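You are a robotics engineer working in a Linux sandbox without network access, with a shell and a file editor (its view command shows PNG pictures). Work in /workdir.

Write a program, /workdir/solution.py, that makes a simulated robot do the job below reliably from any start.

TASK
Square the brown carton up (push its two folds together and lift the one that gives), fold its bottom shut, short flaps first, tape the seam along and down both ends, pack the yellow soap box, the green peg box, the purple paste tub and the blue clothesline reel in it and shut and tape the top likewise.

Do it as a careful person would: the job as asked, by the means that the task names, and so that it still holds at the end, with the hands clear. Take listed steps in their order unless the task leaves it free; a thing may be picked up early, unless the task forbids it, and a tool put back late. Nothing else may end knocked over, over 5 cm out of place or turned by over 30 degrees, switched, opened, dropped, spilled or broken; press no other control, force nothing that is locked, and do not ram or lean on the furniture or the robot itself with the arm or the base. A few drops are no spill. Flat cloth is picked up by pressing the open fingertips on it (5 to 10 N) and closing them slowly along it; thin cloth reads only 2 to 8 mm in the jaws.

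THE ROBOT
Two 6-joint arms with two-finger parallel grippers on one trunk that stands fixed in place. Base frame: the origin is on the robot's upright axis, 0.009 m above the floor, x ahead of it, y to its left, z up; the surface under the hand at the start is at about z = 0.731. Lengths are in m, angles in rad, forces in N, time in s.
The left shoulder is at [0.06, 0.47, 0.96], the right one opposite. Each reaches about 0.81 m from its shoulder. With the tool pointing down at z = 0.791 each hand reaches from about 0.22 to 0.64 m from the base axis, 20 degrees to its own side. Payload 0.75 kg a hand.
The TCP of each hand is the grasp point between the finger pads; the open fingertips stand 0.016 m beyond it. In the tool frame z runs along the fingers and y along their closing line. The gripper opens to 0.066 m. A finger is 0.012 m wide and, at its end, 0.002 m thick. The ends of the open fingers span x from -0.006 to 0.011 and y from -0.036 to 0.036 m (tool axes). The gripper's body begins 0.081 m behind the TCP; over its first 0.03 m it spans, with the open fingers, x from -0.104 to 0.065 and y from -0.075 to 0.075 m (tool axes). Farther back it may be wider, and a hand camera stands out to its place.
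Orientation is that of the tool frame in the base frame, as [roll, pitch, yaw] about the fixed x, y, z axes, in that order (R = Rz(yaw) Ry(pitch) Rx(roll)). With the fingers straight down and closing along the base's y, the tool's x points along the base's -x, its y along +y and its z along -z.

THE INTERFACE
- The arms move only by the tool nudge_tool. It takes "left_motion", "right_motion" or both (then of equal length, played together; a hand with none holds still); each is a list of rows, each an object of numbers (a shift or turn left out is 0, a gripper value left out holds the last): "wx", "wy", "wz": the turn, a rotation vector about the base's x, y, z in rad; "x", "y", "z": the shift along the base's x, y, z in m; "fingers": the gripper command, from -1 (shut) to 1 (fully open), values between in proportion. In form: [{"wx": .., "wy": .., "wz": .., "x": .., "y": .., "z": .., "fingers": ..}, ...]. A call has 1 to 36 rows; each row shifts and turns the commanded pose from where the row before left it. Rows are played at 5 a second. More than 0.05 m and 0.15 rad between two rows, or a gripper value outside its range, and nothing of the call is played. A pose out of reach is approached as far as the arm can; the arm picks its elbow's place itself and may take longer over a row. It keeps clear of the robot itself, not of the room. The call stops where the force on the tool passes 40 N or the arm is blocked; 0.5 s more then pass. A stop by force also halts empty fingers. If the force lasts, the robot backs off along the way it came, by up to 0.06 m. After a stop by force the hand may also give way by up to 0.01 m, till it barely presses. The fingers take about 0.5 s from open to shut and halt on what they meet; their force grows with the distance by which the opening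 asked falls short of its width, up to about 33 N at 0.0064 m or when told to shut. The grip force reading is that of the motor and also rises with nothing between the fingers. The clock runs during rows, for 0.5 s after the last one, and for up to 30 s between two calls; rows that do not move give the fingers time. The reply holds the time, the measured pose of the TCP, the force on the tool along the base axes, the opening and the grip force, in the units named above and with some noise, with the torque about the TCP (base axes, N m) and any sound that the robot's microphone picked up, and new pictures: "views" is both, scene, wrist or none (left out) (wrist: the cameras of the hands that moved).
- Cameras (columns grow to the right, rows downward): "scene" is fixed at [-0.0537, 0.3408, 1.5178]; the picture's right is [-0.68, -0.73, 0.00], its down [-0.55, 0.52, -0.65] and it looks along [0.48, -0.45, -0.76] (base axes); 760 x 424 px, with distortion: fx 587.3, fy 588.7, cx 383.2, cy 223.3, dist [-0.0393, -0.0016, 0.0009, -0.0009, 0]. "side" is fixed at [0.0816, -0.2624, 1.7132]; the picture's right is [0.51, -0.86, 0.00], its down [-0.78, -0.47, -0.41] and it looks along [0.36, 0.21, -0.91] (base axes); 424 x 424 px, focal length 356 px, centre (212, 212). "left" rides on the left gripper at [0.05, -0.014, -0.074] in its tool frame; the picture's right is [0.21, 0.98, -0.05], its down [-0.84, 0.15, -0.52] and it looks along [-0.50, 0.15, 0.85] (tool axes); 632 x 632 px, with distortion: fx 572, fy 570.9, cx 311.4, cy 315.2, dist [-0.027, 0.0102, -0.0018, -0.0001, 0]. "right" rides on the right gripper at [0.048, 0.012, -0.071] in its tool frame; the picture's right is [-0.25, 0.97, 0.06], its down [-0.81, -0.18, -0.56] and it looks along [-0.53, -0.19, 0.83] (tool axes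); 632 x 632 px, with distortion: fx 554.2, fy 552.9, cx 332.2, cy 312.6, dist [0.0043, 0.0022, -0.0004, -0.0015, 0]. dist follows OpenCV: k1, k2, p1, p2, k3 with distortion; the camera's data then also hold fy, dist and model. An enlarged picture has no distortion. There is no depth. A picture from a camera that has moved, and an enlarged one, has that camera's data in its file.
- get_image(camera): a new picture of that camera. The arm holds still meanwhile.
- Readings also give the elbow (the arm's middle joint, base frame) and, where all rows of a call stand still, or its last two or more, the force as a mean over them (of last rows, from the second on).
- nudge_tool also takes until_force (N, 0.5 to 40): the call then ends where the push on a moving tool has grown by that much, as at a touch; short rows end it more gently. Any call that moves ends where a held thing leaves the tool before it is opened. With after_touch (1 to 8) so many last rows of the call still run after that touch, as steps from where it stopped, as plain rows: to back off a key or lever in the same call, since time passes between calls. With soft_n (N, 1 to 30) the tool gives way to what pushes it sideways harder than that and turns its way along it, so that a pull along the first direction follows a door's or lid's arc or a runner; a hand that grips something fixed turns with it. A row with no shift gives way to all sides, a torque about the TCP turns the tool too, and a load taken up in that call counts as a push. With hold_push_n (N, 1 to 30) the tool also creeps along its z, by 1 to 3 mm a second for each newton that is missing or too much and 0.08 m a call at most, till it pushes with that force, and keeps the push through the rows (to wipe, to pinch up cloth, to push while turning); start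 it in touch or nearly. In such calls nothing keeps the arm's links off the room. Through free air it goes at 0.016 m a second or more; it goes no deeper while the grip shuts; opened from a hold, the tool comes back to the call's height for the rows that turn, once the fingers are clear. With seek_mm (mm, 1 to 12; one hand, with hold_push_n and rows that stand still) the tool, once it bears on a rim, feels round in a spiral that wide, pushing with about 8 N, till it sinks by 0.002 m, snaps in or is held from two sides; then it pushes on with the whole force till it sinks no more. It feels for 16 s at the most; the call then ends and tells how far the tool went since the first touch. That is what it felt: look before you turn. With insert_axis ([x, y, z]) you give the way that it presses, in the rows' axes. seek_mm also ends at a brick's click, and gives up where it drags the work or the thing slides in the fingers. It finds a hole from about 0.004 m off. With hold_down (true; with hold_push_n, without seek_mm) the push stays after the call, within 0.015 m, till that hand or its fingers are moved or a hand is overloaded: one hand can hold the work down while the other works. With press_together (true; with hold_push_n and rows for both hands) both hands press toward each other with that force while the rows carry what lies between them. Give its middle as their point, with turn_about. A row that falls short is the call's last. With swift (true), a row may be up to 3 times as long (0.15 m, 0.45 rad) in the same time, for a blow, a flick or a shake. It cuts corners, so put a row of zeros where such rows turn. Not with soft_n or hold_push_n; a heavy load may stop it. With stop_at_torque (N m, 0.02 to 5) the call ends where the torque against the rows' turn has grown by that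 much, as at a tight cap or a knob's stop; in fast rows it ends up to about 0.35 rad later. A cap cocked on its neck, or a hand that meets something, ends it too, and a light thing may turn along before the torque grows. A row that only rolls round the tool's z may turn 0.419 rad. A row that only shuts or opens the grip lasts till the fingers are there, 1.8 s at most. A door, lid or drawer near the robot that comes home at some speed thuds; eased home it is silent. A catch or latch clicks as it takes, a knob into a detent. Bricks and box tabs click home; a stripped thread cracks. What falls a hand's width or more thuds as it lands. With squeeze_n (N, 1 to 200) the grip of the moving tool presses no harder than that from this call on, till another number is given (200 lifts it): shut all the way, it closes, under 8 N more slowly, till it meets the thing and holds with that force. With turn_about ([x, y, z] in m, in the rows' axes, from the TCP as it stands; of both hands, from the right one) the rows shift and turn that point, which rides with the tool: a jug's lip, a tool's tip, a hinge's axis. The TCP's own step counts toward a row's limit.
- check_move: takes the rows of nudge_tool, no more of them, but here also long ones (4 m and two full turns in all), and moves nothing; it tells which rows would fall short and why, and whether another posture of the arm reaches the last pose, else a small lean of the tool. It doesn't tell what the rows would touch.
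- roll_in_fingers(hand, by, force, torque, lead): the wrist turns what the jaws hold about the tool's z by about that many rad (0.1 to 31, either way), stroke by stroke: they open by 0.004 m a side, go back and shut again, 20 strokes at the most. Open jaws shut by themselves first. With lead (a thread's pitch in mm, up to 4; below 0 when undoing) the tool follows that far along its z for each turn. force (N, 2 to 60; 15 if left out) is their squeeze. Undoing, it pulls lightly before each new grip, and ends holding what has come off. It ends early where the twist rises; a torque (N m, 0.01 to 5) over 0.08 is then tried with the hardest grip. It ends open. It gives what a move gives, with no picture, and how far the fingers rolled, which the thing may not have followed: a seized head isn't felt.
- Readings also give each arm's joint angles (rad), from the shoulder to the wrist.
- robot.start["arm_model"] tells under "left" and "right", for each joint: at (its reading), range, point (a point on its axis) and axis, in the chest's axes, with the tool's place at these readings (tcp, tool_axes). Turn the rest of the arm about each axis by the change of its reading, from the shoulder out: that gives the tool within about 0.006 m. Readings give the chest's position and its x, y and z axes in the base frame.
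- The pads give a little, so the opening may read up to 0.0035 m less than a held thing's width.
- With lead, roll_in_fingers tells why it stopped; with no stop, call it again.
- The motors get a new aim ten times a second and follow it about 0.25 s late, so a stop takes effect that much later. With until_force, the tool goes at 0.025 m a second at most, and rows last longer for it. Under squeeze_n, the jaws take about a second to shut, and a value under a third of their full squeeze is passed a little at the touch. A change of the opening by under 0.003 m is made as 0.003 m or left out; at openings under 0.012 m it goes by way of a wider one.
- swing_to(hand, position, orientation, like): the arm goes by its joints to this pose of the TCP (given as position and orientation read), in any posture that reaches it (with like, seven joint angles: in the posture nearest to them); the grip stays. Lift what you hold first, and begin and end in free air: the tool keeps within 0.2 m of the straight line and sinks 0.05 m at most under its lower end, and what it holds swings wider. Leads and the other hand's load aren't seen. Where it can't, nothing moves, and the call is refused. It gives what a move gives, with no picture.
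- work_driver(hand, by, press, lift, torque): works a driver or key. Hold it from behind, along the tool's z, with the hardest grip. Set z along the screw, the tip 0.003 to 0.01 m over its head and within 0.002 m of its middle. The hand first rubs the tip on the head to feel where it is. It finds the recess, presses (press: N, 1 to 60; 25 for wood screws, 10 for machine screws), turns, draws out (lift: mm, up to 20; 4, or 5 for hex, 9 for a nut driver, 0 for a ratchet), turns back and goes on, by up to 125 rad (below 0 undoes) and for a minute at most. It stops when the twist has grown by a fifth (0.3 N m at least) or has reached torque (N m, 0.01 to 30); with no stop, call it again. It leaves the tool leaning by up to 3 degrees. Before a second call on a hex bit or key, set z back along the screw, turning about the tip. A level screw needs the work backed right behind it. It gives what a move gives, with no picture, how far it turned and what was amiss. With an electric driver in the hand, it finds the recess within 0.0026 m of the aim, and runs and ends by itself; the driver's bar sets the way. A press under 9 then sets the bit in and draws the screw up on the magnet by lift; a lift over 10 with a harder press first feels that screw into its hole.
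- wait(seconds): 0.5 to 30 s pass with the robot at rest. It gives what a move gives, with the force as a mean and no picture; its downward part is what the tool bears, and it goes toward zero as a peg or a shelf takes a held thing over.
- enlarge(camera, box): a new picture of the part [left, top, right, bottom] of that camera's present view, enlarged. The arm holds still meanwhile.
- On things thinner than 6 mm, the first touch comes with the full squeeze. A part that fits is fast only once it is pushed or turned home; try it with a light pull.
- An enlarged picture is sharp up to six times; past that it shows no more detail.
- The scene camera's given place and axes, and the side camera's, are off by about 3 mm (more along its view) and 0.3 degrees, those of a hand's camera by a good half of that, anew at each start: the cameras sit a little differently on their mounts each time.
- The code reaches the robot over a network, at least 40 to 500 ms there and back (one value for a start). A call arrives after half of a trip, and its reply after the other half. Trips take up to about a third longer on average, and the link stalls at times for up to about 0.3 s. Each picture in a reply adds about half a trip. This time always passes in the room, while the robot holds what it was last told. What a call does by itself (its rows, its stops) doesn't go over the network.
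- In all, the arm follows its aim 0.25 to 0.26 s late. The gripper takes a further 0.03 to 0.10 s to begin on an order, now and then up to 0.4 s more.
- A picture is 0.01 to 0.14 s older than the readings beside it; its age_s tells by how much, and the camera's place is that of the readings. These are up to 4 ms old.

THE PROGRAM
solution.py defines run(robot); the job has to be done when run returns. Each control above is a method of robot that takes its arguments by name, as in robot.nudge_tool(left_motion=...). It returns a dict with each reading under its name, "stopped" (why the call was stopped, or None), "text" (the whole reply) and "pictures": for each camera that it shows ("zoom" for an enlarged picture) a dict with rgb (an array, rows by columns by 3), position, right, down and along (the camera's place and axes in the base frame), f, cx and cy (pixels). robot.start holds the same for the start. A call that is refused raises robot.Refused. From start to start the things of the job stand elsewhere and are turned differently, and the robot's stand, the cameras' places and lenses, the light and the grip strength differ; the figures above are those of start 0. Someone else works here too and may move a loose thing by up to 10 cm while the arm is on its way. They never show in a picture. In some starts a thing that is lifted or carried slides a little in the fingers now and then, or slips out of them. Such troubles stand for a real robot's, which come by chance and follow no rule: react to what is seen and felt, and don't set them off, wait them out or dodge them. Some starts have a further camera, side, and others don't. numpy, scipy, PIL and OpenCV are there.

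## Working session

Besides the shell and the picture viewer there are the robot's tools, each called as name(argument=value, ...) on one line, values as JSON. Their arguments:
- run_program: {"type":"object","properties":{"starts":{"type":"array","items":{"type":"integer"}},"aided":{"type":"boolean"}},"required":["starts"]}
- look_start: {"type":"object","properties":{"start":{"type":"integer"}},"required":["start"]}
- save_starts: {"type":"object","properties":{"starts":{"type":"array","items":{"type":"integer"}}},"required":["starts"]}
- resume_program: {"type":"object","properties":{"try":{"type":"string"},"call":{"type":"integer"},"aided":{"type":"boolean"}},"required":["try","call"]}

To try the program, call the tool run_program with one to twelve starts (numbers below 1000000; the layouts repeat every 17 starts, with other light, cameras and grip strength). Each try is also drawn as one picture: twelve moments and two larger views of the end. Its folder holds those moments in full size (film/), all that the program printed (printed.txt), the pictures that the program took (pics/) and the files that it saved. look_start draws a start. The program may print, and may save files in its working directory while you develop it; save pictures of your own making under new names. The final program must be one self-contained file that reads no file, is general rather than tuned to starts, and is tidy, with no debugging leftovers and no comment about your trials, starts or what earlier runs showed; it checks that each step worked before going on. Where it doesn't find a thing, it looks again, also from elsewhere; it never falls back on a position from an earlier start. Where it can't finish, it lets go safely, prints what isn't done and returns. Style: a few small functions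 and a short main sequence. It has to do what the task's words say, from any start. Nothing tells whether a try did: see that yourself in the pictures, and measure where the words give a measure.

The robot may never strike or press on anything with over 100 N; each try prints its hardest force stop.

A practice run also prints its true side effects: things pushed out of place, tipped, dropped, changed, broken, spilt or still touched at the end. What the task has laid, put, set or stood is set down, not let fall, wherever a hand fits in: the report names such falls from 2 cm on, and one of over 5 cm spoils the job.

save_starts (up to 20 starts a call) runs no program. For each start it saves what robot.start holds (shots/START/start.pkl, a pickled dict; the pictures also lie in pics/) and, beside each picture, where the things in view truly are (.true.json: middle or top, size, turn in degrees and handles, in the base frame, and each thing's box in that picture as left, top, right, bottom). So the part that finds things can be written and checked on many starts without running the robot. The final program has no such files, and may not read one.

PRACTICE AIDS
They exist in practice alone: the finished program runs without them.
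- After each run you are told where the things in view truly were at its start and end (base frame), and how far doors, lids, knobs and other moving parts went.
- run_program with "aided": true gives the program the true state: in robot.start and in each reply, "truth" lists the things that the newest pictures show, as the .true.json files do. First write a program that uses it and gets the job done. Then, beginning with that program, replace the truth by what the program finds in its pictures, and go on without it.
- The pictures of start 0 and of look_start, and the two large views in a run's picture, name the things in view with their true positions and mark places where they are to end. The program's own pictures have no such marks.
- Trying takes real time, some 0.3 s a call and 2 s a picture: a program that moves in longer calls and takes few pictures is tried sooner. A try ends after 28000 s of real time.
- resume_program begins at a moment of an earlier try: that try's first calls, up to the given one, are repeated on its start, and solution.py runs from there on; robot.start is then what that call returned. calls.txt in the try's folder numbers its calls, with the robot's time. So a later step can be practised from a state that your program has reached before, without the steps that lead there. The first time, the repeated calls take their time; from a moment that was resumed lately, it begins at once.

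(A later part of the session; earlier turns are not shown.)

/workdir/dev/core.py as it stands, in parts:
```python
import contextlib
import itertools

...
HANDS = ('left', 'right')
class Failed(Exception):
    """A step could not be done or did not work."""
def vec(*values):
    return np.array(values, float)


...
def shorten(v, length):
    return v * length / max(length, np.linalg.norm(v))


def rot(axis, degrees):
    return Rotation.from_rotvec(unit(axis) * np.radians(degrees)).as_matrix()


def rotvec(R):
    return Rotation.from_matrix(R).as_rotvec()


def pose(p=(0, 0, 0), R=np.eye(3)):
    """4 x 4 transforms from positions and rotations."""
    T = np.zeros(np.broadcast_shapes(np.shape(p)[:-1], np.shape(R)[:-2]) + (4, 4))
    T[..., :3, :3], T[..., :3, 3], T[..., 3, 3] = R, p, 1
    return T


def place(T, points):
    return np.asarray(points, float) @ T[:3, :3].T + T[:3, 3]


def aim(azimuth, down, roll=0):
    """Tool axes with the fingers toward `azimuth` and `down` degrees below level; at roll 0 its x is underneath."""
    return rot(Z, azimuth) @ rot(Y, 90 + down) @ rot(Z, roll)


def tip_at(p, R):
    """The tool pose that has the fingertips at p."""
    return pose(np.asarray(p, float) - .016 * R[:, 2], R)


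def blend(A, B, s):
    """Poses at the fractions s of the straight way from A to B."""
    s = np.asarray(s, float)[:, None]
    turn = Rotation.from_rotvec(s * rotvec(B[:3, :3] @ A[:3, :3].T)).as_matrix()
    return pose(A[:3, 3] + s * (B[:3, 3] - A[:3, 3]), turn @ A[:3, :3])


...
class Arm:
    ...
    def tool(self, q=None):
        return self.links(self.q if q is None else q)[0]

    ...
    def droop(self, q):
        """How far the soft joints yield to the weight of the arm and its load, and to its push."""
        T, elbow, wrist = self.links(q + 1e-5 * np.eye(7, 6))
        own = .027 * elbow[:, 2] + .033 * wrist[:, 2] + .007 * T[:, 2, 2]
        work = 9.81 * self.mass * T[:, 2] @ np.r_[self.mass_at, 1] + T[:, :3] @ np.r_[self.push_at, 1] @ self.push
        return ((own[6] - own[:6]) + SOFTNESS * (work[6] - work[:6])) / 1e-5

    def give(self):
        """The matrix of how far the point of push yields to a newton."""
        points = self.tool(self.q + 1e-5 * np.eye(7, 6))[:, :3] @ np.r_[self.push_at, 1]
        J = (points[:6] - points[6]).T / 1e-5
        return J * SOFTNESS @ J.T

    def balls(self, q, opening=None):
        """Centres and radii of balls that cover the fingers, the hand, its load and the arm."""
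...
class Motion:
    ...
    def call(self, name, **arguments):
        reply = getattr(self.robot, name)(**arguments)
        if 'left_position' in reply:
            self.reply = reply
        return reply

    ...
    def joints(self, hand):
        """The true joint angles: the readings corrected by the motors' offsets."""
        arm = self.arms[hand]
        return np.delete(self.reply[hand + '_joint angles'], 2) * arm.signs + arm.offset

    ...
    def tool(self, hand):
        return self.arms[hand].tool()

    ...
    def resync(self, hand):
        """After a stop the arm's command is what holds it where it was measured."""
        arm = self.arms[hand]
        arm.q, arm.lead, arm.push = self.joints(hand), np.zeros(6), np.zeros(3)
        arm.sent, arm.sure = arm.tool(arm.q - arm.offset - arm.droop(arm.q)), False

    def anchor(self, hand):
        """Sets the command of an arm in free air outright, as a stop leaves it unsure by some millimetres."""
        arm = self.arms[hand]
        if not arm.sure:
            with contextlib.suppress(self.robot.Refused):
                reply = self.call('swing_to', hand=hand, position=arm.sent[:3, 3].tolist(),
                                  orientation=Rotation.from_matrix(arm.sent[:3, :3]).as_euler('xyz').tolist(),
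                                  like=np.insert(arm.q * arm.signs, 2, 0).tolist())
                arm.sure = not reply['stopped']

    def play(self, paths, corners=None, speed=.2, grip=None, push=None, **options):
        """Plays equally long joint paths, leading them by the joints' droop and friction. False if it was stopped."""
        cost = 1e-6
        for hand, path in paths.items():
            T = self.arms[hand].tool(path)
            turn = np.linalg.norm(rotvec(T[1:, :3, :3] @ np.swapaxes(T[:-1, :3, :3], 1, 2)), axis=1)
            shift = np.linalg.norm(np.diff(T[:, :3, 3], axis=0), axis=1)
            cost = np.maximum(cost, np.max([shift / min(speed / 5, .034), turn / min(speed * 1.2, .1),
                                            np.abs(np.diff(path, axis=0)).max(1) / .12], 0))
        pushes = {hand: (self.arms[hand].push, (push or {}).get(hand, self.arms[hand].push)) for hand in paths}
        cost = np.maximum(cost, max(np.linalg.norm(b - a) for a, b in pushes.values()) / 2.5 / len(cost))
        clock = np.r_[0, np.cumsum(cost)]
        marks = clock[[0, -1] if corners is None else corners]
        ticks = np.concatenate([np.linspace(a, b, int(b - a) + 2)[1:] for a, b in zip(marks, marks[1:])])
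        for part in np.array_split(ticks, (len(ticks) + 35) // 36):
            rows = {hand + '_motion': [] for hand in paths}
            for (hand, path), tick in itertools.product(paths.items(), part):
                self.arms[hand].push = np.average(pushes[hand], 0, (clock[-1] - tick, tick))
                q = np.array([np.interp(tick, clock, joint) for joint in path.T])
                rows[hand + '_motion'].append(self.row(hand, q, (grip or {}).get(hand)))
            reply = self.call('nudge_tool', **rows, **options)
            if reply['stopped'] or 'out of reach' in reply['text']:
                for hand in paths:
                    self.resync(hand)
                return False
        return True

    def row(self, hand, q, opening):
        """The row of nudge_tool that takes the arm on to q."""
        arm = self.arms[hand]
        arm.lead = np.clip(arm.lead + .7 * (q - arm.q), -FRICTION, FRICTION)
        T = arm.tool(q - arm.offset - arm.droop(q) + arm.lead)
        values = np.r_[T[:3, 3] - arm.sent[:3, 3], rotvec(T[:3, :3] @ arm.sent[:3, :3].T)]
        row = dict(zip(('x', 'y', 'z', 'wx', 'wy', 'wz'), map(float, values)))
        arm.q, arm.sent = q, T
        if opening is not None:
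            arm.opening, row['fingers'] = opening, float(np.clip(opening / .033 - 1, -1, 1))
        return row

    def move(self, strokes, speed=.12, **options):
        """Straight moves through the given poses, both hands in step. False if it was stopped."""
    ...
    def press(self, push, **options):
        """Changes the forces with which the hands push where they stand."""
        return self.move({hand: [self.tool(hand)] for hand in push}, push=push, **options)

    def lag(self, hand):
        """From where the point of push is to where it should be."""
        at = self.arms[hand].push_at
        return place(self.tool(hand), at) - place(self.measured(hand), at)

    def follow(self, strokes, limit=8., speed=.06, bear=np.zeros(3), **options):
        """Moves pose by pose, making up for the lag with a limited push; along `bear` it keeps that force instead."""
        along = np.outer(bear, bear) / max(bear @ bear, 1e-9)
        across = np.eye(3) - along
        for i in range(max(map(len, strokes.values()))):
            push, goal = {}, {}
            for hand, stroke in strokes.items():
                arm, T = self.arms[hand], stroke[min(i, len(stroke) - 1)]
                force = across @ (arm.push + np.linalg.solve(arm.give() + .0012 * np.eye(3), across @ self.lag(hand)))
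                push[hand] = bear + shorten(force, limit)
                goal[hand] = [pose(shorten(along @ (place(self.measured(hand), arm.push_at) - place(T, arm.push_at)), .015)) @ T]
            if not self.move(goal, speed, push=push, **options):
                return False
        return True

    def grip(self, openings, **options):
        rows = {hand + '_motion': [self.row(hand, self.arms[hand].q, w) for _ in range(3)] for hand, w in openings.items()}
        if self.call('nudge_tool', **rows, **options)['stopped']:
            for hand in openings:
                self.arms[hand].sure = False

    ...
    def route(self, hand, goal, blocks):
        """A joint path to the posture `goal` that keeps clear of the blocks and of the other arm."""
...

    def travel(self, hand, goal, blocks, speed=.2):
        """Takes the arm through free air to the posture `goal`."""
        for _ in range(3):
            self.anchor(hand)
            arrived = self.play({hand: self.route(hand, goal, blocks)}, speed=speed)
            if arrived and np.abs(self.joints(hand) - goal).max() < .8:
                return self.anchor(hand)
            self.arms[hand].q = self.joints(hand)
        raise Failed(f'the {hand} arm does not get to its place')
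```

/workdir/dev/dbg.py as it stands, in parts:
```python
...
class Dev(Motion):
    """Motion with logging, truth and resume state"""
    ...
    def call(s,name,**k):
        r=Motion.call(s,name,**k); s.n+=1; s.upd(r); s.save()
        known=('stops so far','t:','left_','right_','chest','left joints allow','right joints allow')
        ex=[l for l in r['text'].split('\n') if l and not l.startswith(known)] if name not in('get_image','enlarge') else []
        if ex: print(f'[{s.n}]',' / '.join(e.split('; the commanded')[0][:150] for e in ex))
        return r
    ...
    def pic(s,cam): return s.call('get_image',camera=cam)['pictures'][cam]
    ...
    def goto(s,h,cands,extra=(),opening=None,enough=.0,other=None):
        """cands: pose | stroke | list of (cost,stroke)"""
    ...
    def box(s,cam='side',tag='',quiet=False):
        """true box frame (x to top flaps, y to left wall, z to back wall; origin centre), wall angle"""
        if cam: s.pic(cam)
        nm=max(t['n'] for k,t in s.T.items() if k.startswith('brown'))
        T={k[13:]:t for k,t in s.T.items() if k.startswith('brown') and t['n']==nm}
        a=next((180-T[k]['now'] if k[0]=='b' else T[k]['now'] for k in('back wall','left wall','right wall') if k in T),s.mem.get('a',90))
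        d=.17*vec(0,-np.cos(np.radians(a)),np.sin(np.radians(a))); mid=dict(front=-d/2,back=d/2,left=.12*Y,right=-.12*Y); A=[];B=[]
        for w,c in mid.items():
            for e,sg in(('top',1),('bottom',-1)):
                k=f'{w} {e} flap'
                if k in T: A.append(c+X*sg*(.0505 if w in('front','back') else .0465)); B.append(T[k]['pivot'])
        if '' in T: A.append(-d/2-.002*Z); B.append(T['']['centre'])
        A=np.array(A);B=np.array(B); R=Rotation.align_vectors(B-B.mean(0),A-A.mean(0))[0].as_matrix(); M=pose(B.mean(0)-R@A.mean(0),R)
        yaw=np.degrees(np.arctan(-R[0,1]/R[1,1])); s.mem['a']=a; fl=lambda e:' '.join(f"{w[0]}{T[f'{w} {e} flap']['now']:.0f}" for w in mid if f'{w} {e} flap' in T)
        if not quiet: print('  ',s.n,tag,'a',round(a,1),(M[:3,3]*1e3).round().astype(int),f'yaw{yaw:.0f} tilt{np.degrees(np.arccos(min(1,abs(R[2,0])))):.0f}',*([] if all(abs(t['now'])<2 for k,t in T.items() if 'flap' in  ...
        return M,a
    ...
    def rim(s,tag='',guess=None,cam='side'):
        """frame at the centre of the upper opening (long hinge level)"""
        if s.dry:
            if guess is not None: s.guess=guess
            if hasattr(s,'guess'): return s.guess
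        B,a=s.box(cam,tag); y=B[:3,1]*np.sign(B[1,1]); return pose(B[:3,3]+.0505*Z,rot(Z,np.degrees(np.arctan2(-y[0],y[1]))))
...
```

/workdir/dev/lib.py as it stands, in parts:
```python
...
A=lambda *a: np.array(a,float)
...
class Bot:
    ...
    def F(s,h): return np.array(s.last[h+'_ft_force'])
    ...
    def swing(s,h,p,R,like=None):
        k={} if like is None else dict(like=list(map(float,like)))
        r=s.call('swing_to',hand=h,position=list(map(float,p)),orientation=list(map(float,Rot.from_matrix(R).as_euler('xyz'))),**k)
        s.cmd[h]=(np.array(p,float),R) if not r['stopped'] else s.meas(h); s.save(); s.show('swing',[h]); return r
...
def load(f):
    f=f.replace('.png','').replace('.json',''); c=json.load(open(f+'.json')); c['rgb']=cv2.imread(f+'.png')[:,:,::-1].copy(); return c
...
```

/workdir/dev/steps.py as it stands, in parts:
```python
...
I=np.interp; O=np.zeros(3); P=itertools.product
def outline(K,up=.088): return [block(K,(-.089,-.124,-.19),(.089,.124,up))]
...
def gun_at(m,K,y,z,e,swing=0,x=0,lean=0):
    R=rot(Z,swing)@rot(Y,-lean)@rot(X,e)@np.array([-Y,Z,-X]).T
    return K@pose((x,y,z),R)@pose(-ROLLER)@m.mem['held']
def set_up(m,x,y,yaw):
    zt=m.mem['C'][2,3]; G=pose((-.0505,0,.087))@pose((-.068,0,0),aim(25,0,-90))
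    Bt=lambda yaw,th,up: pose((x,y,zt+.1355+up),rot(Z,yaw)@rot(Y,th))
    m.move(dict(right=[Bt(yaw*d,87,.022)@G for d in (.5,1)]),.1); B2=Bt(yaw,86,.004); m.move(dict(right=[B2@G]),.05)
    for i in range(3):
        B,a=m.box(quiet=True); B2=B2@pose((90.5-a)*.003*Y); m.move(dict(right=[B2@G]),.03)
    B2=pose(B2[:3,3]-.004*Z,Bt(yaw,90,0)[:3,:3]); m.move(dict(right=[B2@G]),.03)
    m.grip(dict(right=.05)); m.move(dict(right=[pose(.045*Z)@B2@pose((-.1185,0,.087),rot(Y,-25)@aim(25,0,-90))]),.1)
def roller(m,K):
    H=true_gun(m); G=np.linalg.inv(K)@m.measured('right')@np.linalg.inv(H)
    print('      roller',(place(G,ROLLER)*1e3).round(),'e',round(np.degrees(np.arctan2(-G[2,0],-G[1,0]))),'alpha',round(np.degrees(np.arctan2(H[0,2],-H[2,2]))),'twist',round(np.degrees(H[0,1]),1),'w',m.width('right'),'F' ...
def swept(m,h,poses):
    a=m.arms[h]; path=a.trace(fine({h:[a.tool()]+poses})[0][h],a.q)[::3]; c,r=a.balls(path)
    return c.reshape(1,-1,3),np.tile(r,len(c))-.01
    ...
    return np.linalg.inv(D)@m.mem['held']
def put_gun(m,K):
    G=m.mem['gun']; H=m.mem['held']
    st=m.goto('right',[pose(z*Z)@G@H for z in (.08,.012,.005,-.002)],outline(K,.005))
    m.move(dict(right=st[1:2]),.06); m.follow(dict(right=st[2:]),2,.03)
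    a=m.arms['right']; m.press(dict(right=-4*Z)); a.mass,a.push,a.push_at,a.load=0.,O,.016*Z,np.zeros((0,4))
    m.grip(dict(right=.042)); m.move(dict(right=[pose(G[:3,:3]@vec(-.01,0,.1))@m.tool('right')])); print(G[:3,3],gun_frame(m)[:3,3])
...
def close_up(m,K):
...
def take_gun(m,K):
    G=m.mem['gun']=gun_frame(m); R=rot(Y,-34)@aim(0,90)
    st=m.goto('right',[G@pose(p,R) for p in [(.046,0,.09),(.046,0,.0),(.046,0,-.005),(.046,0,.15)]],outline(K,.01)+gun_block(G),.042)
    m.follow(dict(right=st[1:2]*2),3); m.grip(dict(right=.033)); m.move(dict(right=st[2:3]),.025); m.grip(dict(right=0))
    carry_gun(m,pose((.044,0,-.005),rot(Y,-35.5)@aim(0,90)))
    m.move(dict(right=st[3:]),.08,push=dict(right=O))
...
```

resume_program(try="063_start5", call=217, aided=true)

```text
start 5: the program ran to its end; ended at 583 s after 37 calls; force stops 0; side effects: parcel gun is still touched; picture: runs/064_start5/film.png
truly, at the start (base frame, m): brown carton middle [0.429, -0.085, 0.744], turned -92.0 degrees; yellow soap box middle [0.455, 0.213, 0.772], turned 85.0 degrees; brown carton inside top [0.385, -0.084, 0.831], turned -92.0 degrees; green peg box middle [0.558, 0.206, 0.774], turned -37.0 degrees; purple paste tub middle [0.629, 0.265, 0.774], turned 51.0 degrees; blue clothesline reel middle [0.656, 0.163, 0.774], turned 21.0 degrees; goods board middle [0.553, 0.207, 0.749], turned -85.0 degrees; brown carton left bottom flap middle [0.341, -0.047, 0.751], turned to 0.0 degrees (shut 90.0, open 0.0); brown carton front bottom flap middle [0.336, -0.082, 0.744], turned to 0.0 degrees (shut 90.0, open 0.0); brown carton back bottom flap middle [0.329, -0.252, 0.754], turned to 0.0 degrees (shut 90.0, open 0.0); brown carton left wall middle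 [0.431, -0.05, 0.751], turned to 2.0 degrees (shut 90.0, open 0.0); brown carton right bottom flap middle [0.332, -0.287, 0.747], turned to -0.0 degrees (shut 90.0, open 0.0); brown carton back wall middle [0.423, -0.255, 0.754], turned to 178.0 degrees (shut 90.0, open 0.0); brown carton left top flap middle [0.52, -0.054, 0.751], turned to 0.0 degrees (shut 90.0, open 0.0); brown carton front top flap middle [0.523, -0.089, 0.744], turned to 0.0 degrees (shut 90.0, open 0.0); brown carton back top flap middle [0.517, -0.259, 0.754], turned to 0.0 degrees (shut 90.0, open 0.0)
truly, at the end (base frame, m): brown carton middle [0.312, -0.188, 0.879], turned -62.0 degrees; yellow soap box middle [0.455, 0.213, 0.772], turned 85.0 degrees; brown carton inside top [0.389, -0.148, 0.923], turned -62.0 degrees; green peg box middle [0.558, 0.206, 0.774], turned -37.0 degrees; purple paste tub middle [0.629, 0.265, 0.774], turned 51.0 degrees; blue clothesline reel middle [0.656, 0.163, 0.774], turned 21.0 degrees; red tape gun middle [0.396, -0.224, 1.147], turned -82.0 degrees; brown carton left wall middle [0.334, -0.043, 0.879], turned to 87.8 degrees (shut 90.0, open 0.0); brown carton left bottom flap middle [0.352, -0.082, 0.926], turned to 90.0 degrees (shut 90.0, open 0.0); brown carton front bottom flap middle [0.351, -0.168, 0.929], turned to 90.2 degrees (shut 90.0, open 0.0); brown carton back bottom flap middle [0.431, -0.133, 0.929], turned to 90.3 degrees (shut 90.0, open 0.0); brown carton back wall middle [0.469, -0.113, 0.879], turned to 92.2 degrees (shut 90.0, open 0.0); brown carton right bottom flap middle [0.429, -0.22, 0.923], turned to 94.1 degrees (shut 90.0, open 0.0); brown carton back top flap middle [0.469, -0.113, 0.785], turned to 0.1 degrees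 (shut 90.0, open 0.0); brown carton front top flap middle [0.312, -0.188, 0.785], turned to 0.0 degrees (shut 90.0, open 0.0); brown carton right wall middle [0.448, -0.258, 0.879], turned to 87.8 degrees (shut 90.0, open 0.0)
truly, parts that move: brown carton left bottom flap turns from 90 (shut) to 0 (open) degrees: 0 at the start, 0 to 90 on the way, 90 at the end; brown carton front bottom flap turns from 90 (shut) to 0 (open) degrees: 0 at the start, 0 to 90.3 on the way, 90.2 at the end; brown carton back bottom flap turns from 90 (shut) to 0 (open) degrees: 0 at the start, 0 to 90.3 on the way, 90.3 at the end; brown carton left wall turns from 90 (shut) to 0 (open) degrees: 2 at the start, 2 to 87.8 on the way, 87.8 at the end; brown carton right bottom flap turns from 90 (shut) to 0 (open) degrees: -0 at the start, -0 to 94.1 on the way, 94.1 at the end; brown carton back wall turns from 90 (shut) to 0 (open) degrees: 178 at the start, 92.2 to 178 on the way, 92.2 at the end; brown carton left top flap turns from 90 (shut) to 0 (open) degrees: 0 at the start, 0 to 0 on the way, 0 at the end; brown carton front top flap turns from 90 (shut) to 0 (open) degrees: 0 at the start, 0 to 2.2 on the way, 0 at the end
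   218 free a 87.7 [ 379 -146  879] yaw23 tilt0 B: f90 b90 l90 r94 T: f2 b0 | l[60 71 10] P[  0   0 -12] r[ 16  89 214] P[0 0 0]
[220] heard: rip
hover      roller [-10. 139.  -6.] e 38 alpha 35 twist 1.1 w 0.0218 F [ 0.  2. -5.]
0.14      roller [-16. 139. -11.] e 38 alpha 34 twist 0.4 w 0.0216 F [ 6. 15. -2.]
0.134      roller [-23. 137. -15.] e 40 alpha 32 twist -0.9 w 0.0218 F [ 5. 16. -2.]
0.128      roller [-27. 136. -18.] e 41 alpha 32 twist -1.2 w 0.0216 F [ 5. 17. -4.]
0.122      roller [-29. 132. -18.] e 41 alpha 31 twist -1.2 w 0.0216 F [ 5. 15. -3.]
0.116      roller [-28. 125. -19.] e 41 alpha 32 twist -1.7 w 0.0216 F [ 4. 16. -3.]
-0.012      roller [-28. 125. -26.] e 41 alpha 31 twist -1.4 w 0.0216 F [ 2. 13. -2.]
-0.022      roller [-27. 125. -33.] e 42 alpha 32 twist -1.7 w 0.0216 F [ 1. 10. -3.]
-0.032      roller [-27. 125. -41.] e 42 alpha 32 twist -1.5 w 0.0216 F [ 0.  8. -2.]
-0.042      roller [-27. 125. -51.] e 42 alpha 32 twist -1.3 w 0.0216 F [-1.  6. -1.]
-0.052      roller [-27. 125. -62.] e 42 alpha 32 twist -1.4 w 0.0216 F [-0.  6. -2.]
[245] heard: snap
   247  a 87.8 [ 390 -150  879] yaw28 tilt0 B: f90 b90 l90 r94 T: f0 b0 | l[58 74 11] P[  0   0 -12] r[-97 300 185] P[ 1 -1 -1]
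```

```bash
cd /workdir && dev/m 1 .8 '*_left.png'
```

```text
(no output)
```

View /workdir/pics/a.png

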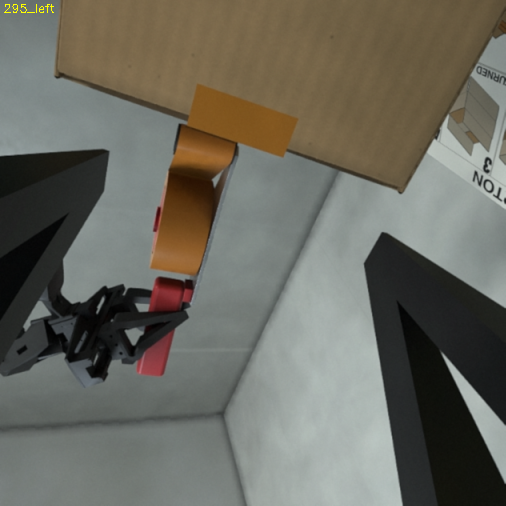

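```bash
cd /workdir/dev && cat > /tmp/a.py <<'E'
import sys; sys.path.insert(0,'/workdir/dev')
from steps import *
K=pose((.379,-.146,.9295),rot(Z,23)); Ki=np.linalg.inv(K)
for n in (221,223,225,227,229,231,235,241):
    d=pickle.load(open(f'/workdir/runs/064_start5/st/{n}.pkl','rb')); t=d['T']['red tape gun']; A={}
    for h in HANDS:
        a=A[h]=Arm(h); a.__dict__.update(d['arms'][h]); a.qm=np.delete(d['reply'][h+'_joint angles'],2)*a.signs+a.offset
    a=A['right']; M=Ki@a.tool(a.qm); G=M@np.linalg.inv(d['mem']['held'])
    print(n,t['n'],'handle',(place(Ki,t['handles'][0])*1e3).round(),'model',(G[:3,3]*1e3).round(),'centre',(place(Ki,t['centre'])*1e3).round(),'model',(place(G,(.0936,.0165,0))*1e3).round(),t['yaw'],t['tilt'],'dq',np.degrees(a.qm-a.q).round(1),'LF',d['reply']['left_ft_force'],'gap',gap(a.balls(a.qm),[],A['left'].balls(A['left'].qm)).round(3))
print(t)
E
python3 /tmp/a.py
```

```text
221 221 handle [-40. 303. 163.] model [-35. 313. 167.] centre [-25. 220. 119.] model [-19. 231. 121.] -57.0 89 dq [ 0.6 -0.7  1.8 -0.   0.9  1.3] LF [-3.3, 2.8, 14.9] gap [0.016]
223 223 handle [-42. 300. 161.] model [-36. 309. 166.] centre [-28. 217. 115.] model [-20. 227. 121.] -58.0 90 dq [0.8 0.2 0.2 0.3 0.6 0.6] LF [-2.6, 2.5, 15.6] gap [0.017]
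225 225 handle [-42. 295. 161.] model [-38. 304. 166.] centre [-31. 213. 113.] model [-21. 223. 120.] -59.0 92 dq [1.  0.2 0.2 0.4 0.7 0.9] LF [-3.2, 3.4, 15.3] gap [0.017]
227 227 handle [-44. 290. 161.] model [-39. 300. 167.] centre [-34. 210. 113.] model [-22. 219. 120.] -59.0 94 dq [1.2 0.1 0.1 0.5 1.  1.4] LF [-3.3, 2.6, 15.6] gap [0.018]
229 229 handle [-45. 286. 161.] model [-40. 295. 167.] centre [-35. 205. 111.] model [-23. 214. 120.] -59.0 93 dq [ 1.3  0.2 -0.2  0.6  0.9  1.4] LF [-3.4, 2.0, 15.9] gap [0.019]
231 231 handle [-45. 279. 161.] model [-39. 288. 166.] centre [-34. 198. 111.] model [-22. 207. 120.] -59.0 93 dq [ 1.2  0.2 -0.1  0.6  0.8  1.2] LF [-1.9, 1.7, 15.4] gap [0.019]
235 235 handle [-44. 277. 147.] model [-39. 287. 153.] centre [-34. 197.  97.] model [-23. 206. 106.] -59.0 94 dq [ 1.2 -0.5 -0.1  0.6  0.8  1.1] LF [-2.5, 2.8, 15.7] gap [0.021]
241 241 handle [-45. 276. 119.] model [-39. 285. 126.] centre [-34. 196.  68.] model [-22. 205.  78.] -59.0 94 dq [ 1.1 -0.9  0.3  0.3  0.8  1.5] LF [-3.2, 2.9, 15.8] gap [0.022]
{'name': 'red tape gun', 'centre': [0.271, 0.021, 0.998], 'size': [0.307, 0.125, 0.058], 'yaw': -59.0, 'tilt': 94, 'foot_top_z': [0.847, 1.149], 'handles': [[0.23, 0.091, 1.048]], 'n': 241}
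```

```bash
cd /workdir
python3 - <<'E'
s=open('/workdir/dev/steps.py').read()
a=s.index('FACES=')
s=s[:a]+'''def faces(w1,w2):
    return [(Y,[(-.1345,-.026,72,w1,1),(-.1345,.0,72,w1,0)],(-.143,.033,72,w1)),
       (-Z,[(y,.0145,I(y,(-.11,.08),(74,90)),0,y<.12) for y in np.linspace(-.1,.124,8)],(.15,.033,62,w2)),
       (-Y,[(.1345,z,38,w2,z>-.04) for z in (-.006,-.032,-.055)],(.16,-.05,38,w2))]
def tape(m,K):
    g=lambda *a: gun_at(m,K,*a); Rk=K[:3,:3]; arm=m.arms['right']
    def see(tag):
        if m.dry: return
        m.pic('side'); print(m.n,tag,end=''); roller(m,K)
    def lay(n,pts,leave,mid=None):
        n=Rk@n; depth=-.02; m.move(dict(right=[pose(depth*n)@g(*pts[0][:4])]),.08); step=.003+.6*n@arm.give()@n
        def go(T):
            m.follow(dict(right=[pose(depth*n)@T]),3,.04,yielding=n); return 'rip' in str(m.reply.get('heard'))
        for i,p in enumerate(pts):
            while not go(g(*p[:4])) and p[4] and depth<(0 if m.dry else 4*step): depth+=step
            if i==0: depth+=step
            if i in(0,len(pts)-1): see(f'{depth*1e3:.0f}')
            if mid and i==2: mid()
        m.move(dict(right=[g(*leave)]),.05,push=dict(right=O))
    def aside():
        def hold(turn,down,roll):
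            R=Rk@aim(-90+turn,down,roll); return [tip_at(place(K,(.062,.07,z)),R) for z in (.04,.004)]
        m.move(dict(left=[pose(.04*Z)@m.tool('left')]),push=dict(left=O))
        H=m.goto('left',[(abs(d-40)/20,hold(t,d,r)) for t,d,r in P((0,-15,-30,-45),(20,30,40,50),(0,45,90))],outline(K,.005),.01,.02,swept(m,'right',st[6:]))
        m.follow(dict(left=H[1:]),3); m.press(dict(left=m.arms['left'].push-12*Z)); m.box(tag='side hold')
    opts=[((abs(a)+b)/6,faces(a,b)) for a,b in P((0,-4,-8),(0,4,8,11))]
    cands=[(c,[g(-.165,.035,*F[0][2][2:])]+[g(*p[:4]) for n,pts,leave in F for p in pts+[leave]]) for c,F in opts]
    st=m.goto('right',cands,outline(K,.01)); F=next(o[1] for o,c in zip(opts,cands) if c[1] is st)
    lay(*F[0]); lay(*F[1],aside); lay(*F[2]); m.box(tag='last')
    m.move(dict(right=[g(y,z,38,F[2][2][3],x) for x,y,z in [(-.06,.175,-.05),(-.11,.18,-.04),(-.11,.16,.05)]]),.08)
def put_gun(m,K,G):
    H=m.mem['held']
    st=m.goto('right',[pose(z*Z)@G@H for z in (.08,.012,.005,-.002)],outline(K,.005))
    m.move(dict(right=st[1:2]),.06); m.follow(dict(right=st[2:]),2,.03)
    a=m.arms['right']; m.press(dict(right=-4*Z)); a.mass,a.push,a.push_at,a.load=0.,O,.016*Z,np.zeros((0,4))
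    m.grip(dict(right=.042)); m.move(dict(right=[pose(G[:3,:3]@vec(-.01,0,.1))@m.tool('right')]))
def flip(m,K,x,y,yaw):
    zt=m.mem['C'][2,3]; A=K@pose(-.064*Z); E=pose((x,y,zt+.066),rot(Z,yaw)); mids=blend(A,E,np.linspace(0,1,7)); mids[:,2,3]=zt+.19
    def stroke(h,sense):
        s=m.arms[h].side; G=lambda out,tilt,roll: tip_at((0,s*(.122+out),0),aim(-90*s,tilt,roll)); r=180*sense
        return [pose(.08*Z)@A@G(.03,14,r),A@G(.03,14,r),A@G(0,14,r)]+[T@G(0,0 if sense else 7,r-sense*30*i) for i,T in enumerate(mids)]+[pose(.02*Z)@E@G(0,14,0),E@G(0,14,0),E@G(.025,14,0),pose(.1*Z)@E@G(.03,14,0)]
    st={h:m.goto(h,[(0,stroke(h,r)) for r in senses],outline(K,.005),w,.015) for h,senses,w in (('left',[0],0),('right',[1,-1],.05))}
    m.move({h:st[h][1:2] for h in HANDS})
    m.follow({h:[blend(st[h][1],st[h][2],[.8])[0],st[h][2]] for h in HANDS},2); m.box(tag='at')
    sq=lambda T,f:{h:-m.arms[h].side*f*T[:3,1] for h in HANDS}
    m.press(sq(K,10))
    m.move({h:st[h][3:4] for h in HANDS},.06); m.box(tag='up')
    m.move({h:st[h][4:7] for h in HANDS},.08); m.box(tag='90')
    m.move({h:st[h][7:10] for h in HANDS},.08,push=sq(E,10)); m.box(tag='180')
    m.move({h:st[h][10:11] for h in HANDS},.08); m.box(tag='low')
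    m.move({h:st[h][11:12] for h in HANDS},.03,push={h:f-2*Z for h,f in sq(E,10).items()}); m.box(tag='down')
    m.press(dict(left=O,right=O)); m.move({h:st[h][12:] for h in HANDS},.08); m.box(tag='free')
'''
a=s.index('def put_gun(m,K):'); b=s.index('GOODS=')
s=s[:a]+s[b:]
open('/workdir/dev/steps.py','w').write(s)
c=open('/workdir/dev/core.py').read()
a=c.index("    def follow("); b=c.index("    def grip(")
c=c[:a]+'''    def follow(self, strokes, limit=8., speed=.06, yielding=np.zeros(3), **options):
        """Moves pose by pose with the push, up to a limit, that makes up for the lag, except along `yielding`."""
        across = np.eye(3) - np.outer(yielding, yielding)
        for i in range(max(map(len, strokes.values()))):
            push = {}
            for hand in strokes:
                arm = self.arms[hand]
                more = np.linalg.solve(arm.give() + .0012 * np.eye(3), across @ self.lag(hand))
                push[hand] = shorten(across @ (arm.push + more), limit)
            if not self.move({hand: [s[min(i, len(s) - 1)]] for hand, s in strokes.items()}, speed, push=push, **options):
                return False
        return True

'''+c[b:]
open('/workdir/dev/core.py','w').write(c)
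d=open('/workdir/dev/dbg.py').read()
d=d.replace("if not quiet: print('  ',s.n","if not quiet and s.verbose: print('  ',s.n").replace("""if ex: print(f'[{s.n}]',' / '.join(e.split('; the commanded')[0][:150] for e in ex))""","""if ex: print(f'[{s.n}]',' / '.join(e.split('; the commanded')[0][:150] for e in ex).replace('heard: ',''),end=' ' if len(ex)==1 and 'heard' in ex[0] else '\\n')""")
open('/workdir/dev/dbg.py','w').write(d)
E
cat > solution.py <<'E'
import sys; sys.path.insert(0,'/workdir/dev')
from steps import *
def run(robot):
    m=Dev(robot,('031',51)); m.verbose=False
    if not m.dry: set_up(m,.39,-.205,18)
    else: m.move(dict(right=[pose(.1*Z)@m.tool('right')]))
    K=m.rim('free',guess=pose((.39,-.205,.9295),rot(Z,18)))
    close_up(m,K); m.verbose=True; K=m.rim('held')
    m.move(dict(right=[pose(K[:3,:3]@vec(0,-.02,.05))@m.tool('right')]))
    take_gun(m,K); tape(m,K)
    m.move(dict(left=[pose((0,0,.05))@m.tool('left'),pose((.05,.15,.1))@m.tool('left')]),push=dict(left=O))
    put_gun(m,K,pose((.04,-.16,0))@m.mem['gun'])
    K=m.rim('taped')
    for h in HANDS: s=m.arms[h].side; m.goto(h,K@pose((0,.19*s,-.02),aim(-90*s,25)),outline(K,.01),.066); m.pic(h)
    flip(m,K,.39,-.205,18)
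E
dev/d 5 031 51
```

```text
DRY right [ 0.44  0.67  0.76  0.45  1.62 -1.03]
[[ 0.44  0.69  0.43  0.48   nan -0.89]]
  File "/workdir/dev/dry.py", line 37, in <module>
    runpy.run_path('/workdir/solution.py')['run'](Fake(int(sys.argv[1]),sys.argv[2:] or None))
  File "/workdir/solution.py", line 6, in run
    raise Failed('a pose is out of reach')
core.Failed: a pose is out of reach
```

```bash
cd /workdir && sed -i "s/else: m.move(dict(right=\[pose(.1\*Z)@/else: m.move(dict(right=[pose((-.05,-.05,.07))@/" solution.py && dev/d 5 031 51; cat runs/053_start5/solution.py | head -8
```

```text
   goto left cand [1] cost 1.67 [-0.92  0.34  1.63 -1.2   0.32 -0.23] [-0.96  0.53  1.23 -0.51  0.5  -0.94] gap 0.172
   goto right cand [0] cost 1.53 [-0.09  0.46  1.43  0.97  1.76 -0.48] [ 0.05  0.36  1.5   0.91  1.61 -0.39] gap 0.163
   goto right cand [0] cost 0.05 [ 0.46 -0.08  1.8  -0.17  1.01  0.22] [ 0.52 -0.07  1.78 -0.2   1.02  0.3 ] gap 0.142
   goto right cand [5] cost 0.09 [-0.28  0.28  1.97  1.04  1.9   0.76] [-0.15  0.67  1.57  1.1   2.    1.97] gap 0.121
   goto left cand [4] cost 0.1 [-0.8   0.42  1.72  0.92 -0.58 -0.74] [-1.    0.43  1.89  0.2  -0.65  0.73] gap 0.106
   goto left cand [2] cost 0.07 [-1.05  0.6   0.98 -0.24  0.71  0.32] [-1.05  0.66  1.2  -0.37  0.45  0.47] gap 0.168
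   goto right cand [0] cost 6.73 [-0.02 -0.02  2.48  2.36 -0.12 -2.23] [-0.02 -0.19  2.4   2.89 -0.35 -2.77] gap 0.01
   goto right cand [1] cost 0.89 [ 0.51 -0.39  1.94  2.61 -0.72  0.28] [ 1.48  0.85  0.77  1.94 -1.59  0.63] gap 0.113
   goto left cand [24] cost 3.48 [-0.76  0.9   0.87 -1.28  0.99  1.57] [-0.76  0.94  0.91 -1.33  0.97  1.67] gap 0.008
DRY right [ 1.48  0.85  0.77  1.94 -1.59  0.63]
[[ 1.59  0.82  0.84  1.95 -1.68  0.7 ]
 [ 1.68  0.77  0.89  1.96 -1.76  0.74]
 [ 1.67  0.67  0.77  1.92 -1.83  0.53]]
  File "/workdir/dev/dry.py", line 37, in <module>
    runpy.run_path('/workdir/solution.py')['run'](Fake(int(sys.argv[1]),sys.argv[2:] or None))
  File "/workdir/solution.py", line 10, in run
    raise Failed('a pose is out of reach')
core.Failed: a pose is out of reach
import sys; sys.path.insert(0,'/workdir/dev')
from steps import *
def run(robot):
    m=Dev(robot,('031',51))
    set_up(m,.395,-.16,23)
    K=m.rim('free',guess=pose((.395,-.16,.9295),rot(Z,23)))
    close_up(m,K); K=m.rim('closed')
    m.move(dict(right=[pose((0,0,.06))@m.tool('right')]))
```

```bash
cd /workdir && python3 - <<'E'
s=open('/workdir/dev/steps.py').read()
s=s.replace("for z in (-.006,-.032,-.055)],(.16,-.05,38,w2))]","for z in (-.006,-.032,-.052)]+[(.1365,-.052,56,w2,0)],(.165,-.045,56,w2))]")
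s=s.replace("    m.move(dict(right=[g(y,z,38,F[2][2][3],x) for x,y,z in [(-.06,.175,-.05),(-.11,.18,-.04),(-.11,.16,.05)]]),.08)","    m.move(dict(right=[g(.15,.06,75,F[2][2][3])]),.08)")
s=s.replace("lay(*F[1],aside)","lay(*F[1],away)").replace("    def aside():","""    def away():
        m.move(dict(left=[pose(.04*Z)@m.tool('left'),pose((0,.25,.1))@m.tool('left')]),push=dict(left=O))
    def aside():""")
open('/workdir/dev/steps.py','w').write(s)
E
sed -i "/pose((.05,.15,.1))/d" solution.py; dev/d 5 031 51 | tail -8
```

```text
   goto left cand [2] cost 0.07 [-1.05  0.6   0.98 -0.24  0.71  0.32] [-1.05  0.66  1.2  -0.37  0.45  0.47] gap 0.168
   goto right cand [0] cost 6.73 [-0.02 -0.02  2.48  2.36 -0.12 -2.23] [-0.02 -0.19  2.4   2.89 -0.35 -2.77] gap 0.01
   goto right cand [1] cost 0.82 [ 0.51 -0.39  1.94  2.61 -0.72  0.28] [ 1.41  0.53  1.14  2.06 -1.38  0.89] gap 0.114
   goto right cand [0] cost 3.39 [-0.53  0.23  2.21  1.08  0.23 -1.37] [-0.53  0.48  2.22  2.18  0.25 -2.49] gap -0.007
   goto left cand [0] cost 0.08 [-0.98  0.42  1.94  0.64 -0.42 -0.48] [-0.98  0.42  1.94  0.64 -0.42 -0.48] gap 0.102
   goto right cand [0] cost 0.07 [-0.2   0.59  1.64  0.92  1.66 -2.37] [-0.2   0.59  1.64  0.92  1.66 -2.37] gap 0.137
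   goto left cand [0] cost 0.01 [-0.99  0.44  1.9   0.5  -0.57 -0.36] [-0.99  0.53  1.91  0.43 -0.66 -0.28] gap 0.022
   goto right cand [0] cost 0.16 [-0.18  0.57  1.66  1.07  1.79  0.8 ] [-0.18  0.65  1.67  1.05  1.74 -2.42] gap 0.022
```

resume_program(try="031_start5", call=51, aided=true)

```text
start 5: the program crashed; ended at 352 s after 85 calls; force stops 0; side effects: parcel front bottom is still touched; picture: runs/065_start5/film.png
truly, at the start (base frame, m): brown carton middle [0.429, -0.085, 0.744], turned -92.0 degrees; yellow soap box middle [0.455, 0.213, 0.772], turned 85.0 degrees; brown carton inside top [0.385, -0.084, 0.831], turned -92.0 degrees; green peg box middle [0.558, 0.206, 0.774], turned -37.0 degrees; purple paste tub middle [0.629, 0.265, 0.774], turned 51.0 degrees; blue clothesline reel middle [0.656, 0.163, 0.774], turned 21.0 degrees; goods board middle [0.553, 0.207, 0.749], turned -85.0 degrees; brown carton left bottom flap middle [0.341, -0.047, 0.751], turned to 0.0 degrees (shut 90.0, open 0.0); brown carton front bottom flap middle [0.336, -0.082, 0.744], turned to 0.0 degrees (shut 90.0, open 0.0); brown carton back bottom flap middle [0.329, -0.252, 0.754], turned to 0.0 degrees (shut 90.0, open 0.0); brown carton left wall middle [0.431, -0.05, 0.751], turned to 2.0 degrees (shut 90.0, open 0.0); brown carton right bottom flap middle [0.332, -0.287, 0.747], turned to -0.0 degrees (shut 90.0, open 0.0); brown carton back wall middle [0.423, -0.255, 0.754], turned to 178.0 degrees (shut 90.0, open 0.0); brown carton left top flap middle [0.52, -0.054, 0.751], turned to 0.0 degrees (shut 90.0, open 0.0); brown carton front top flap middle [0.523, -0.089, 0.744], turned to 0.0 degrees (shut 90.0, open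 0.0); brown carton back top flap middle [0.517, -0.259, 0.754], turned to 0.0 degrees (shut 90.0, open 0.0)
truly, at the end (base frame, m): brown carton middle [0.299, -0.212, 0.879], turned -71.0 degrees; yellow soap box middle [0.455, 0.213, 0.772], turned 85.0 degrees; brown carton inside top [0.381, -0.184, 0.923], turned -71.0 degrees; green peg box middle [0.558, 0.206, 0.774], turned -37.0 degrees; purple paste tub middle [0.629, 0.265, 0.774], turned 51.0 degrees; blue clothesline reel middle [0.656, 0.163, 0.774], turned 21.0 degrees; brown carton right bottom flap middle [0.409, -0.261, 0.922], turned to 94.2 degrees (shut 90.0, open 0.0); brown carton right wall middle [0.421, -0.303, 0.879], turned to 87.8 degrees (shut 90.0, open 0.0); brown carton front bottom flap middle [0.339, -0.198, 0.937], turned to 80.6 degrees (shut 90.0, open 0.0); brown carton right top flap middle [0.421, -0.303, 0.789], turned to -0.0 degrees (shut 90.0, open 0.0); brown carton back bottom flap middle [0.465, -0.162, 0.973], turned to 0.4 degrees (shut 90.0, open 0.0); brown carton back wall middle [0.465, -0.162, 0.879], turned to 92.2 degrees (shut 90.0, open 0.0); brown carton left bottom flap middle [0.356, -0.113, 0.926], turned to 89.5 degrees (shut 90.0, open 0.0); brown carton front top flap middle [0.3, -0.212, 0.785], turned to 1.2 degrees (shut 90.0, open 0.0); brown carton back top flap middle [0.465, -0.162, 0.785], turned to 0.1 degrees (shut 90.0, open 0.0); brown carton left wall middle [0.343, -0.072, 0.879], turned to 87.8 degrees (shut 90.0, open 0.0)
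truly, parts that move: brown carton left bottom flap turns from 90 (shut) to 0 (open) degrees: 0 at the start, 0 to 101.1 on the way, 89.5 at the end; brown carton front bottom flap turns from 90 (shut) to 0 (open) degrees: 0 at the start, -0.1 to 80.6 on the way, 80.6 at the end; brown carton back bottom flap turns from 90 (shut) to 0 (open) degrees: 0 at the start, -2.7 to 3.2 on the way, 0.4 at the end; brown carton left wall turns from 90 (shut) to 0 (open) degrees: 2 at the start, 2 to 90.4 on the way, 87.8 at the end; brown carton right bottom flap turns from 90 (shut) to 0 (open) degrees: -0 at the start, -0 to 154.2 on the way, 94.2 at the end; brown carton back wall turns from 90 (shut) to 0 (open) degrees: 178 at the start, 89.6 to 178 on the way, 92.2 at the end; brown carton left top flap turns from 90 (shut) to 0 (open) degrees: 0 at the start, 0 to 0 on the way, -0 at the end; brown carton front top flap turns from 90 (shut) to 0 (open) degrees: 0 at the start, 0 to 1.6 on the way, 1.2 at the end
[102] stopped in row 2 (right hand): the held thing left the tool
[134] left hand out of reach, approached as far as the arm can: row 7 (row 7: the arm can't take that pose from this posture; short by 0.005 m and 0.017 rad
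Traceback (most recent call last):
  File "solution.py", line 8, in run
    close_up(m,K); m.verbose=True; K=m.rim('held')
    ~~~~~~~~^^^^^
  File "/workdir/dev/steps.py", line 79, in close_up
    far=fold_long(m,m.rim('rest'),'left')
  File "/workdir/dev/steps.py", line 70, in fold_long
    st=m.goto(h,[(abs(d-10)/10,pinch(d,r)) for d,r in P((-10,0,10,20),(0,180))],outline(K),.04)
  File "/workdir/dev/dbg.py", line 73, in goto
    s.travel(h,path[0],s.room()+list(extra)); return st
    ~~~~~~~~^^^^^^^^^^^^^^^^^^^^^^^^^^^^^^^^
  File "/workdir/dev/core.py", line 388, in travel
    arrived = self.play({hand: self.route(hand, goal, blocks)}, speed=speed)
  File "/workdir/dev/core.py", line 275, in play
    reply = self.call('nudge_tool', **rows, **options)
  File "/workdir/dev/dbg.py", line 26, in call
    r=Motion.call(s,name,**k); s.n+=1; s.upd(r); s.save()
  File "/workdir/dev/core.py", line 210, in call
    reply = getattr(self.robot, name)(**arguments)
Refused: row 17 steps farther than a row can; nothing moved
```

```bash
cd /workdir/dev && cat > /tmp/a.py <<'E'
import sys; sys.path.insert(0,'/workdir/dev')
from steps import *
for n in range(131,137):
    try: d=pickle.load(open(f'/workdir/runs/065_start5/st/{n}.pkl','rb'))
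    except: break
    a=Arm('left'); a.__dict__.update(d['arms']['left']); print(n,a.q.round(2),(np.delete(d['reply']['left_joint angles'],2)*a.signs+a.offset).round(2))
    if n==134: print([l for l in d['reply']['text'].split('\n') if 'reach' in l])
E
python3 /tmp/a.py; tail -5 ../runs/065_start5/calls.txt
```

```text
131 [-0.98  0.7   1.17 -0.61  0.4  -0.83] [-0.99  0.71  1.16 -0.61  0.4  -0.84]
132 [-0.89  0.27  1.79 -1.1   0.33 -0.27] [-0.89  0.26  1.77 -1.1   0.33 -0.27]
133 [-0.89  0.27  1.79 -1.1   0.33 -0.27] [-0.89  0.26  1.77 -1.1   0.33 -0.27]
134 [-0.9   0.12  1.75 -0.71  0.03 -0.17] [-0.9   0.12  1.75 -0.71  0.03 -0.17]
["left hand out of reach, approached as far as the arm can: row 7 (row 7: the arm can't take that pose from this posture; short by 0.005 m and 0.017 rad)"]
135 [-0.9   0.12  1.75 -0.71  0.03 -0.17] [-0.9   0.12  1.75 -0.73  0.03 -0.15]
131 346.4 s get_image
132 348.7 s nudge_tool
133 348.9 s get_image
134 351.1 s nudge_tool
135 352.1 s swing_to
```

```bash
cd /workdir && python3 - <<'E'
c=open('/workdir/dev/core.py').read()
a=c.index("    def anchor("); b=c.index("    def play(")
c=c[:a]+'''    def swing(self, hand, q):
        """Sends an arm in free air outright to a nearby posture. False if that was refused or stopped."""
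        arm = self.arms[hand]
        motors = q - arm.offset - arm.droop(q)
        T = arm.tool(motors)
        try:
            reply = self.call('swing_to', hand=hand, position=T[:3, 3].tolist(),
                              orientation=Rotation.from_matrix(T[:3, :3]).as_euler('xyz').tolist(),
                              like=np.insert(motors * arm.signs, 2, 0).tolist())
        except self.robot.Refused:
            return False
        arm.q, arm.sent, arm.lead, arm.sure = q, T, np.zeros(6), True
        if reply['stopped']:
            self.resync(hand)
        return arm.sure

'''+c[b:]
a=c.index("    def travel(")
c=c[:a]+'''    def travel(self, hand, goal, blocks, speed=.2):
        """Takes the arm through free air to the posture `goal`; it swings by its joints where the wrist is straight."""
        arm = self.arms[hand]

        def cover(part):
            if abs(part[0, 4]) < .15 and all(self.swing(hand, q) for q in part[::-8][::-1]):
                return True
            return self.play({hand: np.vstack([arm.q, part[np.abs(part - arm.q).sum(1).argmin():]])}, speed=speed)

        for _ in range(3):
            path = self.route(hand, goal, blocks)
            parts = np.split(path, np.flatnonzero(np.diff(np.abs(path[:, 4]) < .15)) + 1)
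            if all(map(cover, parts)) and np.abs(self.joints(hand) - goal).max() < .8:
                if not arm.sure:
                    self.swing(hand, goal)
                return
            self.resync(hand)
        raise Failed(f'the {hand} arm does not get to its place')
'''
c=c.replace('''        values = np.r_[T[:3, 3] - arm.sent[:3, 3], rotvec(T[:3, :3] @ arm.sent[:3, :3].T)]
        row = dict(zip(('x', 'y', 'z', 'wx', 'wy', 'wz'), map(float, values)))
        arm.q, arm.sent = q, T
''','''        shift, turn = shorten(T[:3, 3] - arm.sent[:3, 3], .049), shorten(rotvec(T[:3, :3] @ arm.sent[:3, :3].T), .149)
        row = dict(zip(('x', 'y', 'z', 'wx', 'wy', 'wz'), map(float, np.r_[shift, turn])))
        arm.q, arm.sent = q, pose(arm.sent[:3, 3] + shift, Rotation.from_rotvec(turn).as_matrix() @ arm.sent[:3, :3])
''').replace("import contextlib\n","")
open('/workdir/dev/core.py','w').write(c)
E
grep -n "get_image\|wait" runs/065_start5/calls.txt | sed -n '20,32p' | tr '\n' ' '; cat > solution.py <<'E'
import sys; sys.path.insert(0,'/workdir/dev')
from steps import *
def run(robot):
    m=Dev(robot,('031',51)); m.verbose=False
    if not m.dry: set_up(m,.398,-.226,18)
    else: m.move(dict(right=[pose((-.05,-.05,.07))@m.tool('right')]))
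    K=m.rim('free',guess=pose((.39,-.205,.9295),rot(Z,18)))
    close_up(m,K); m.verbose=True; K=m.rim('held')
    m.move(dict(right=[pose(K[:3,:3]@vec(0,-.02,.05))@m.tool('right')]))
    take_gun(m,K); tape(m,K)
    put_gun(m,K,pose((.04,-.16,0))@m.mem['gun'])
    K=m.rim('taped')
    for h in HANDS: s=m.arms[h].side; m.goto(h,K@pose((0,.19*s,-.02),aim(-90*s,25)),outline(K,.01),.066); m.pic(h)
    flip(m,K,.39,-.205,18)
E
dev/d 5 031 51 | grep -v goto
```

```text
43:43 155.5 s get_image 45:45 158.0 s get_image 47:47 162.3 s get_image 49:49 164.8 s get_image 51:51 167.3 s get_image 54:54 170.9 s get_image 56:56 172.6 s get_image 58:58 173.8 s get_image 63:63 180.2 s get_image 77:77 200.6 s get_image 80:80 202.9 s get_image 85:85 206.9 s get_image 86:86 227.8 s wait 
```

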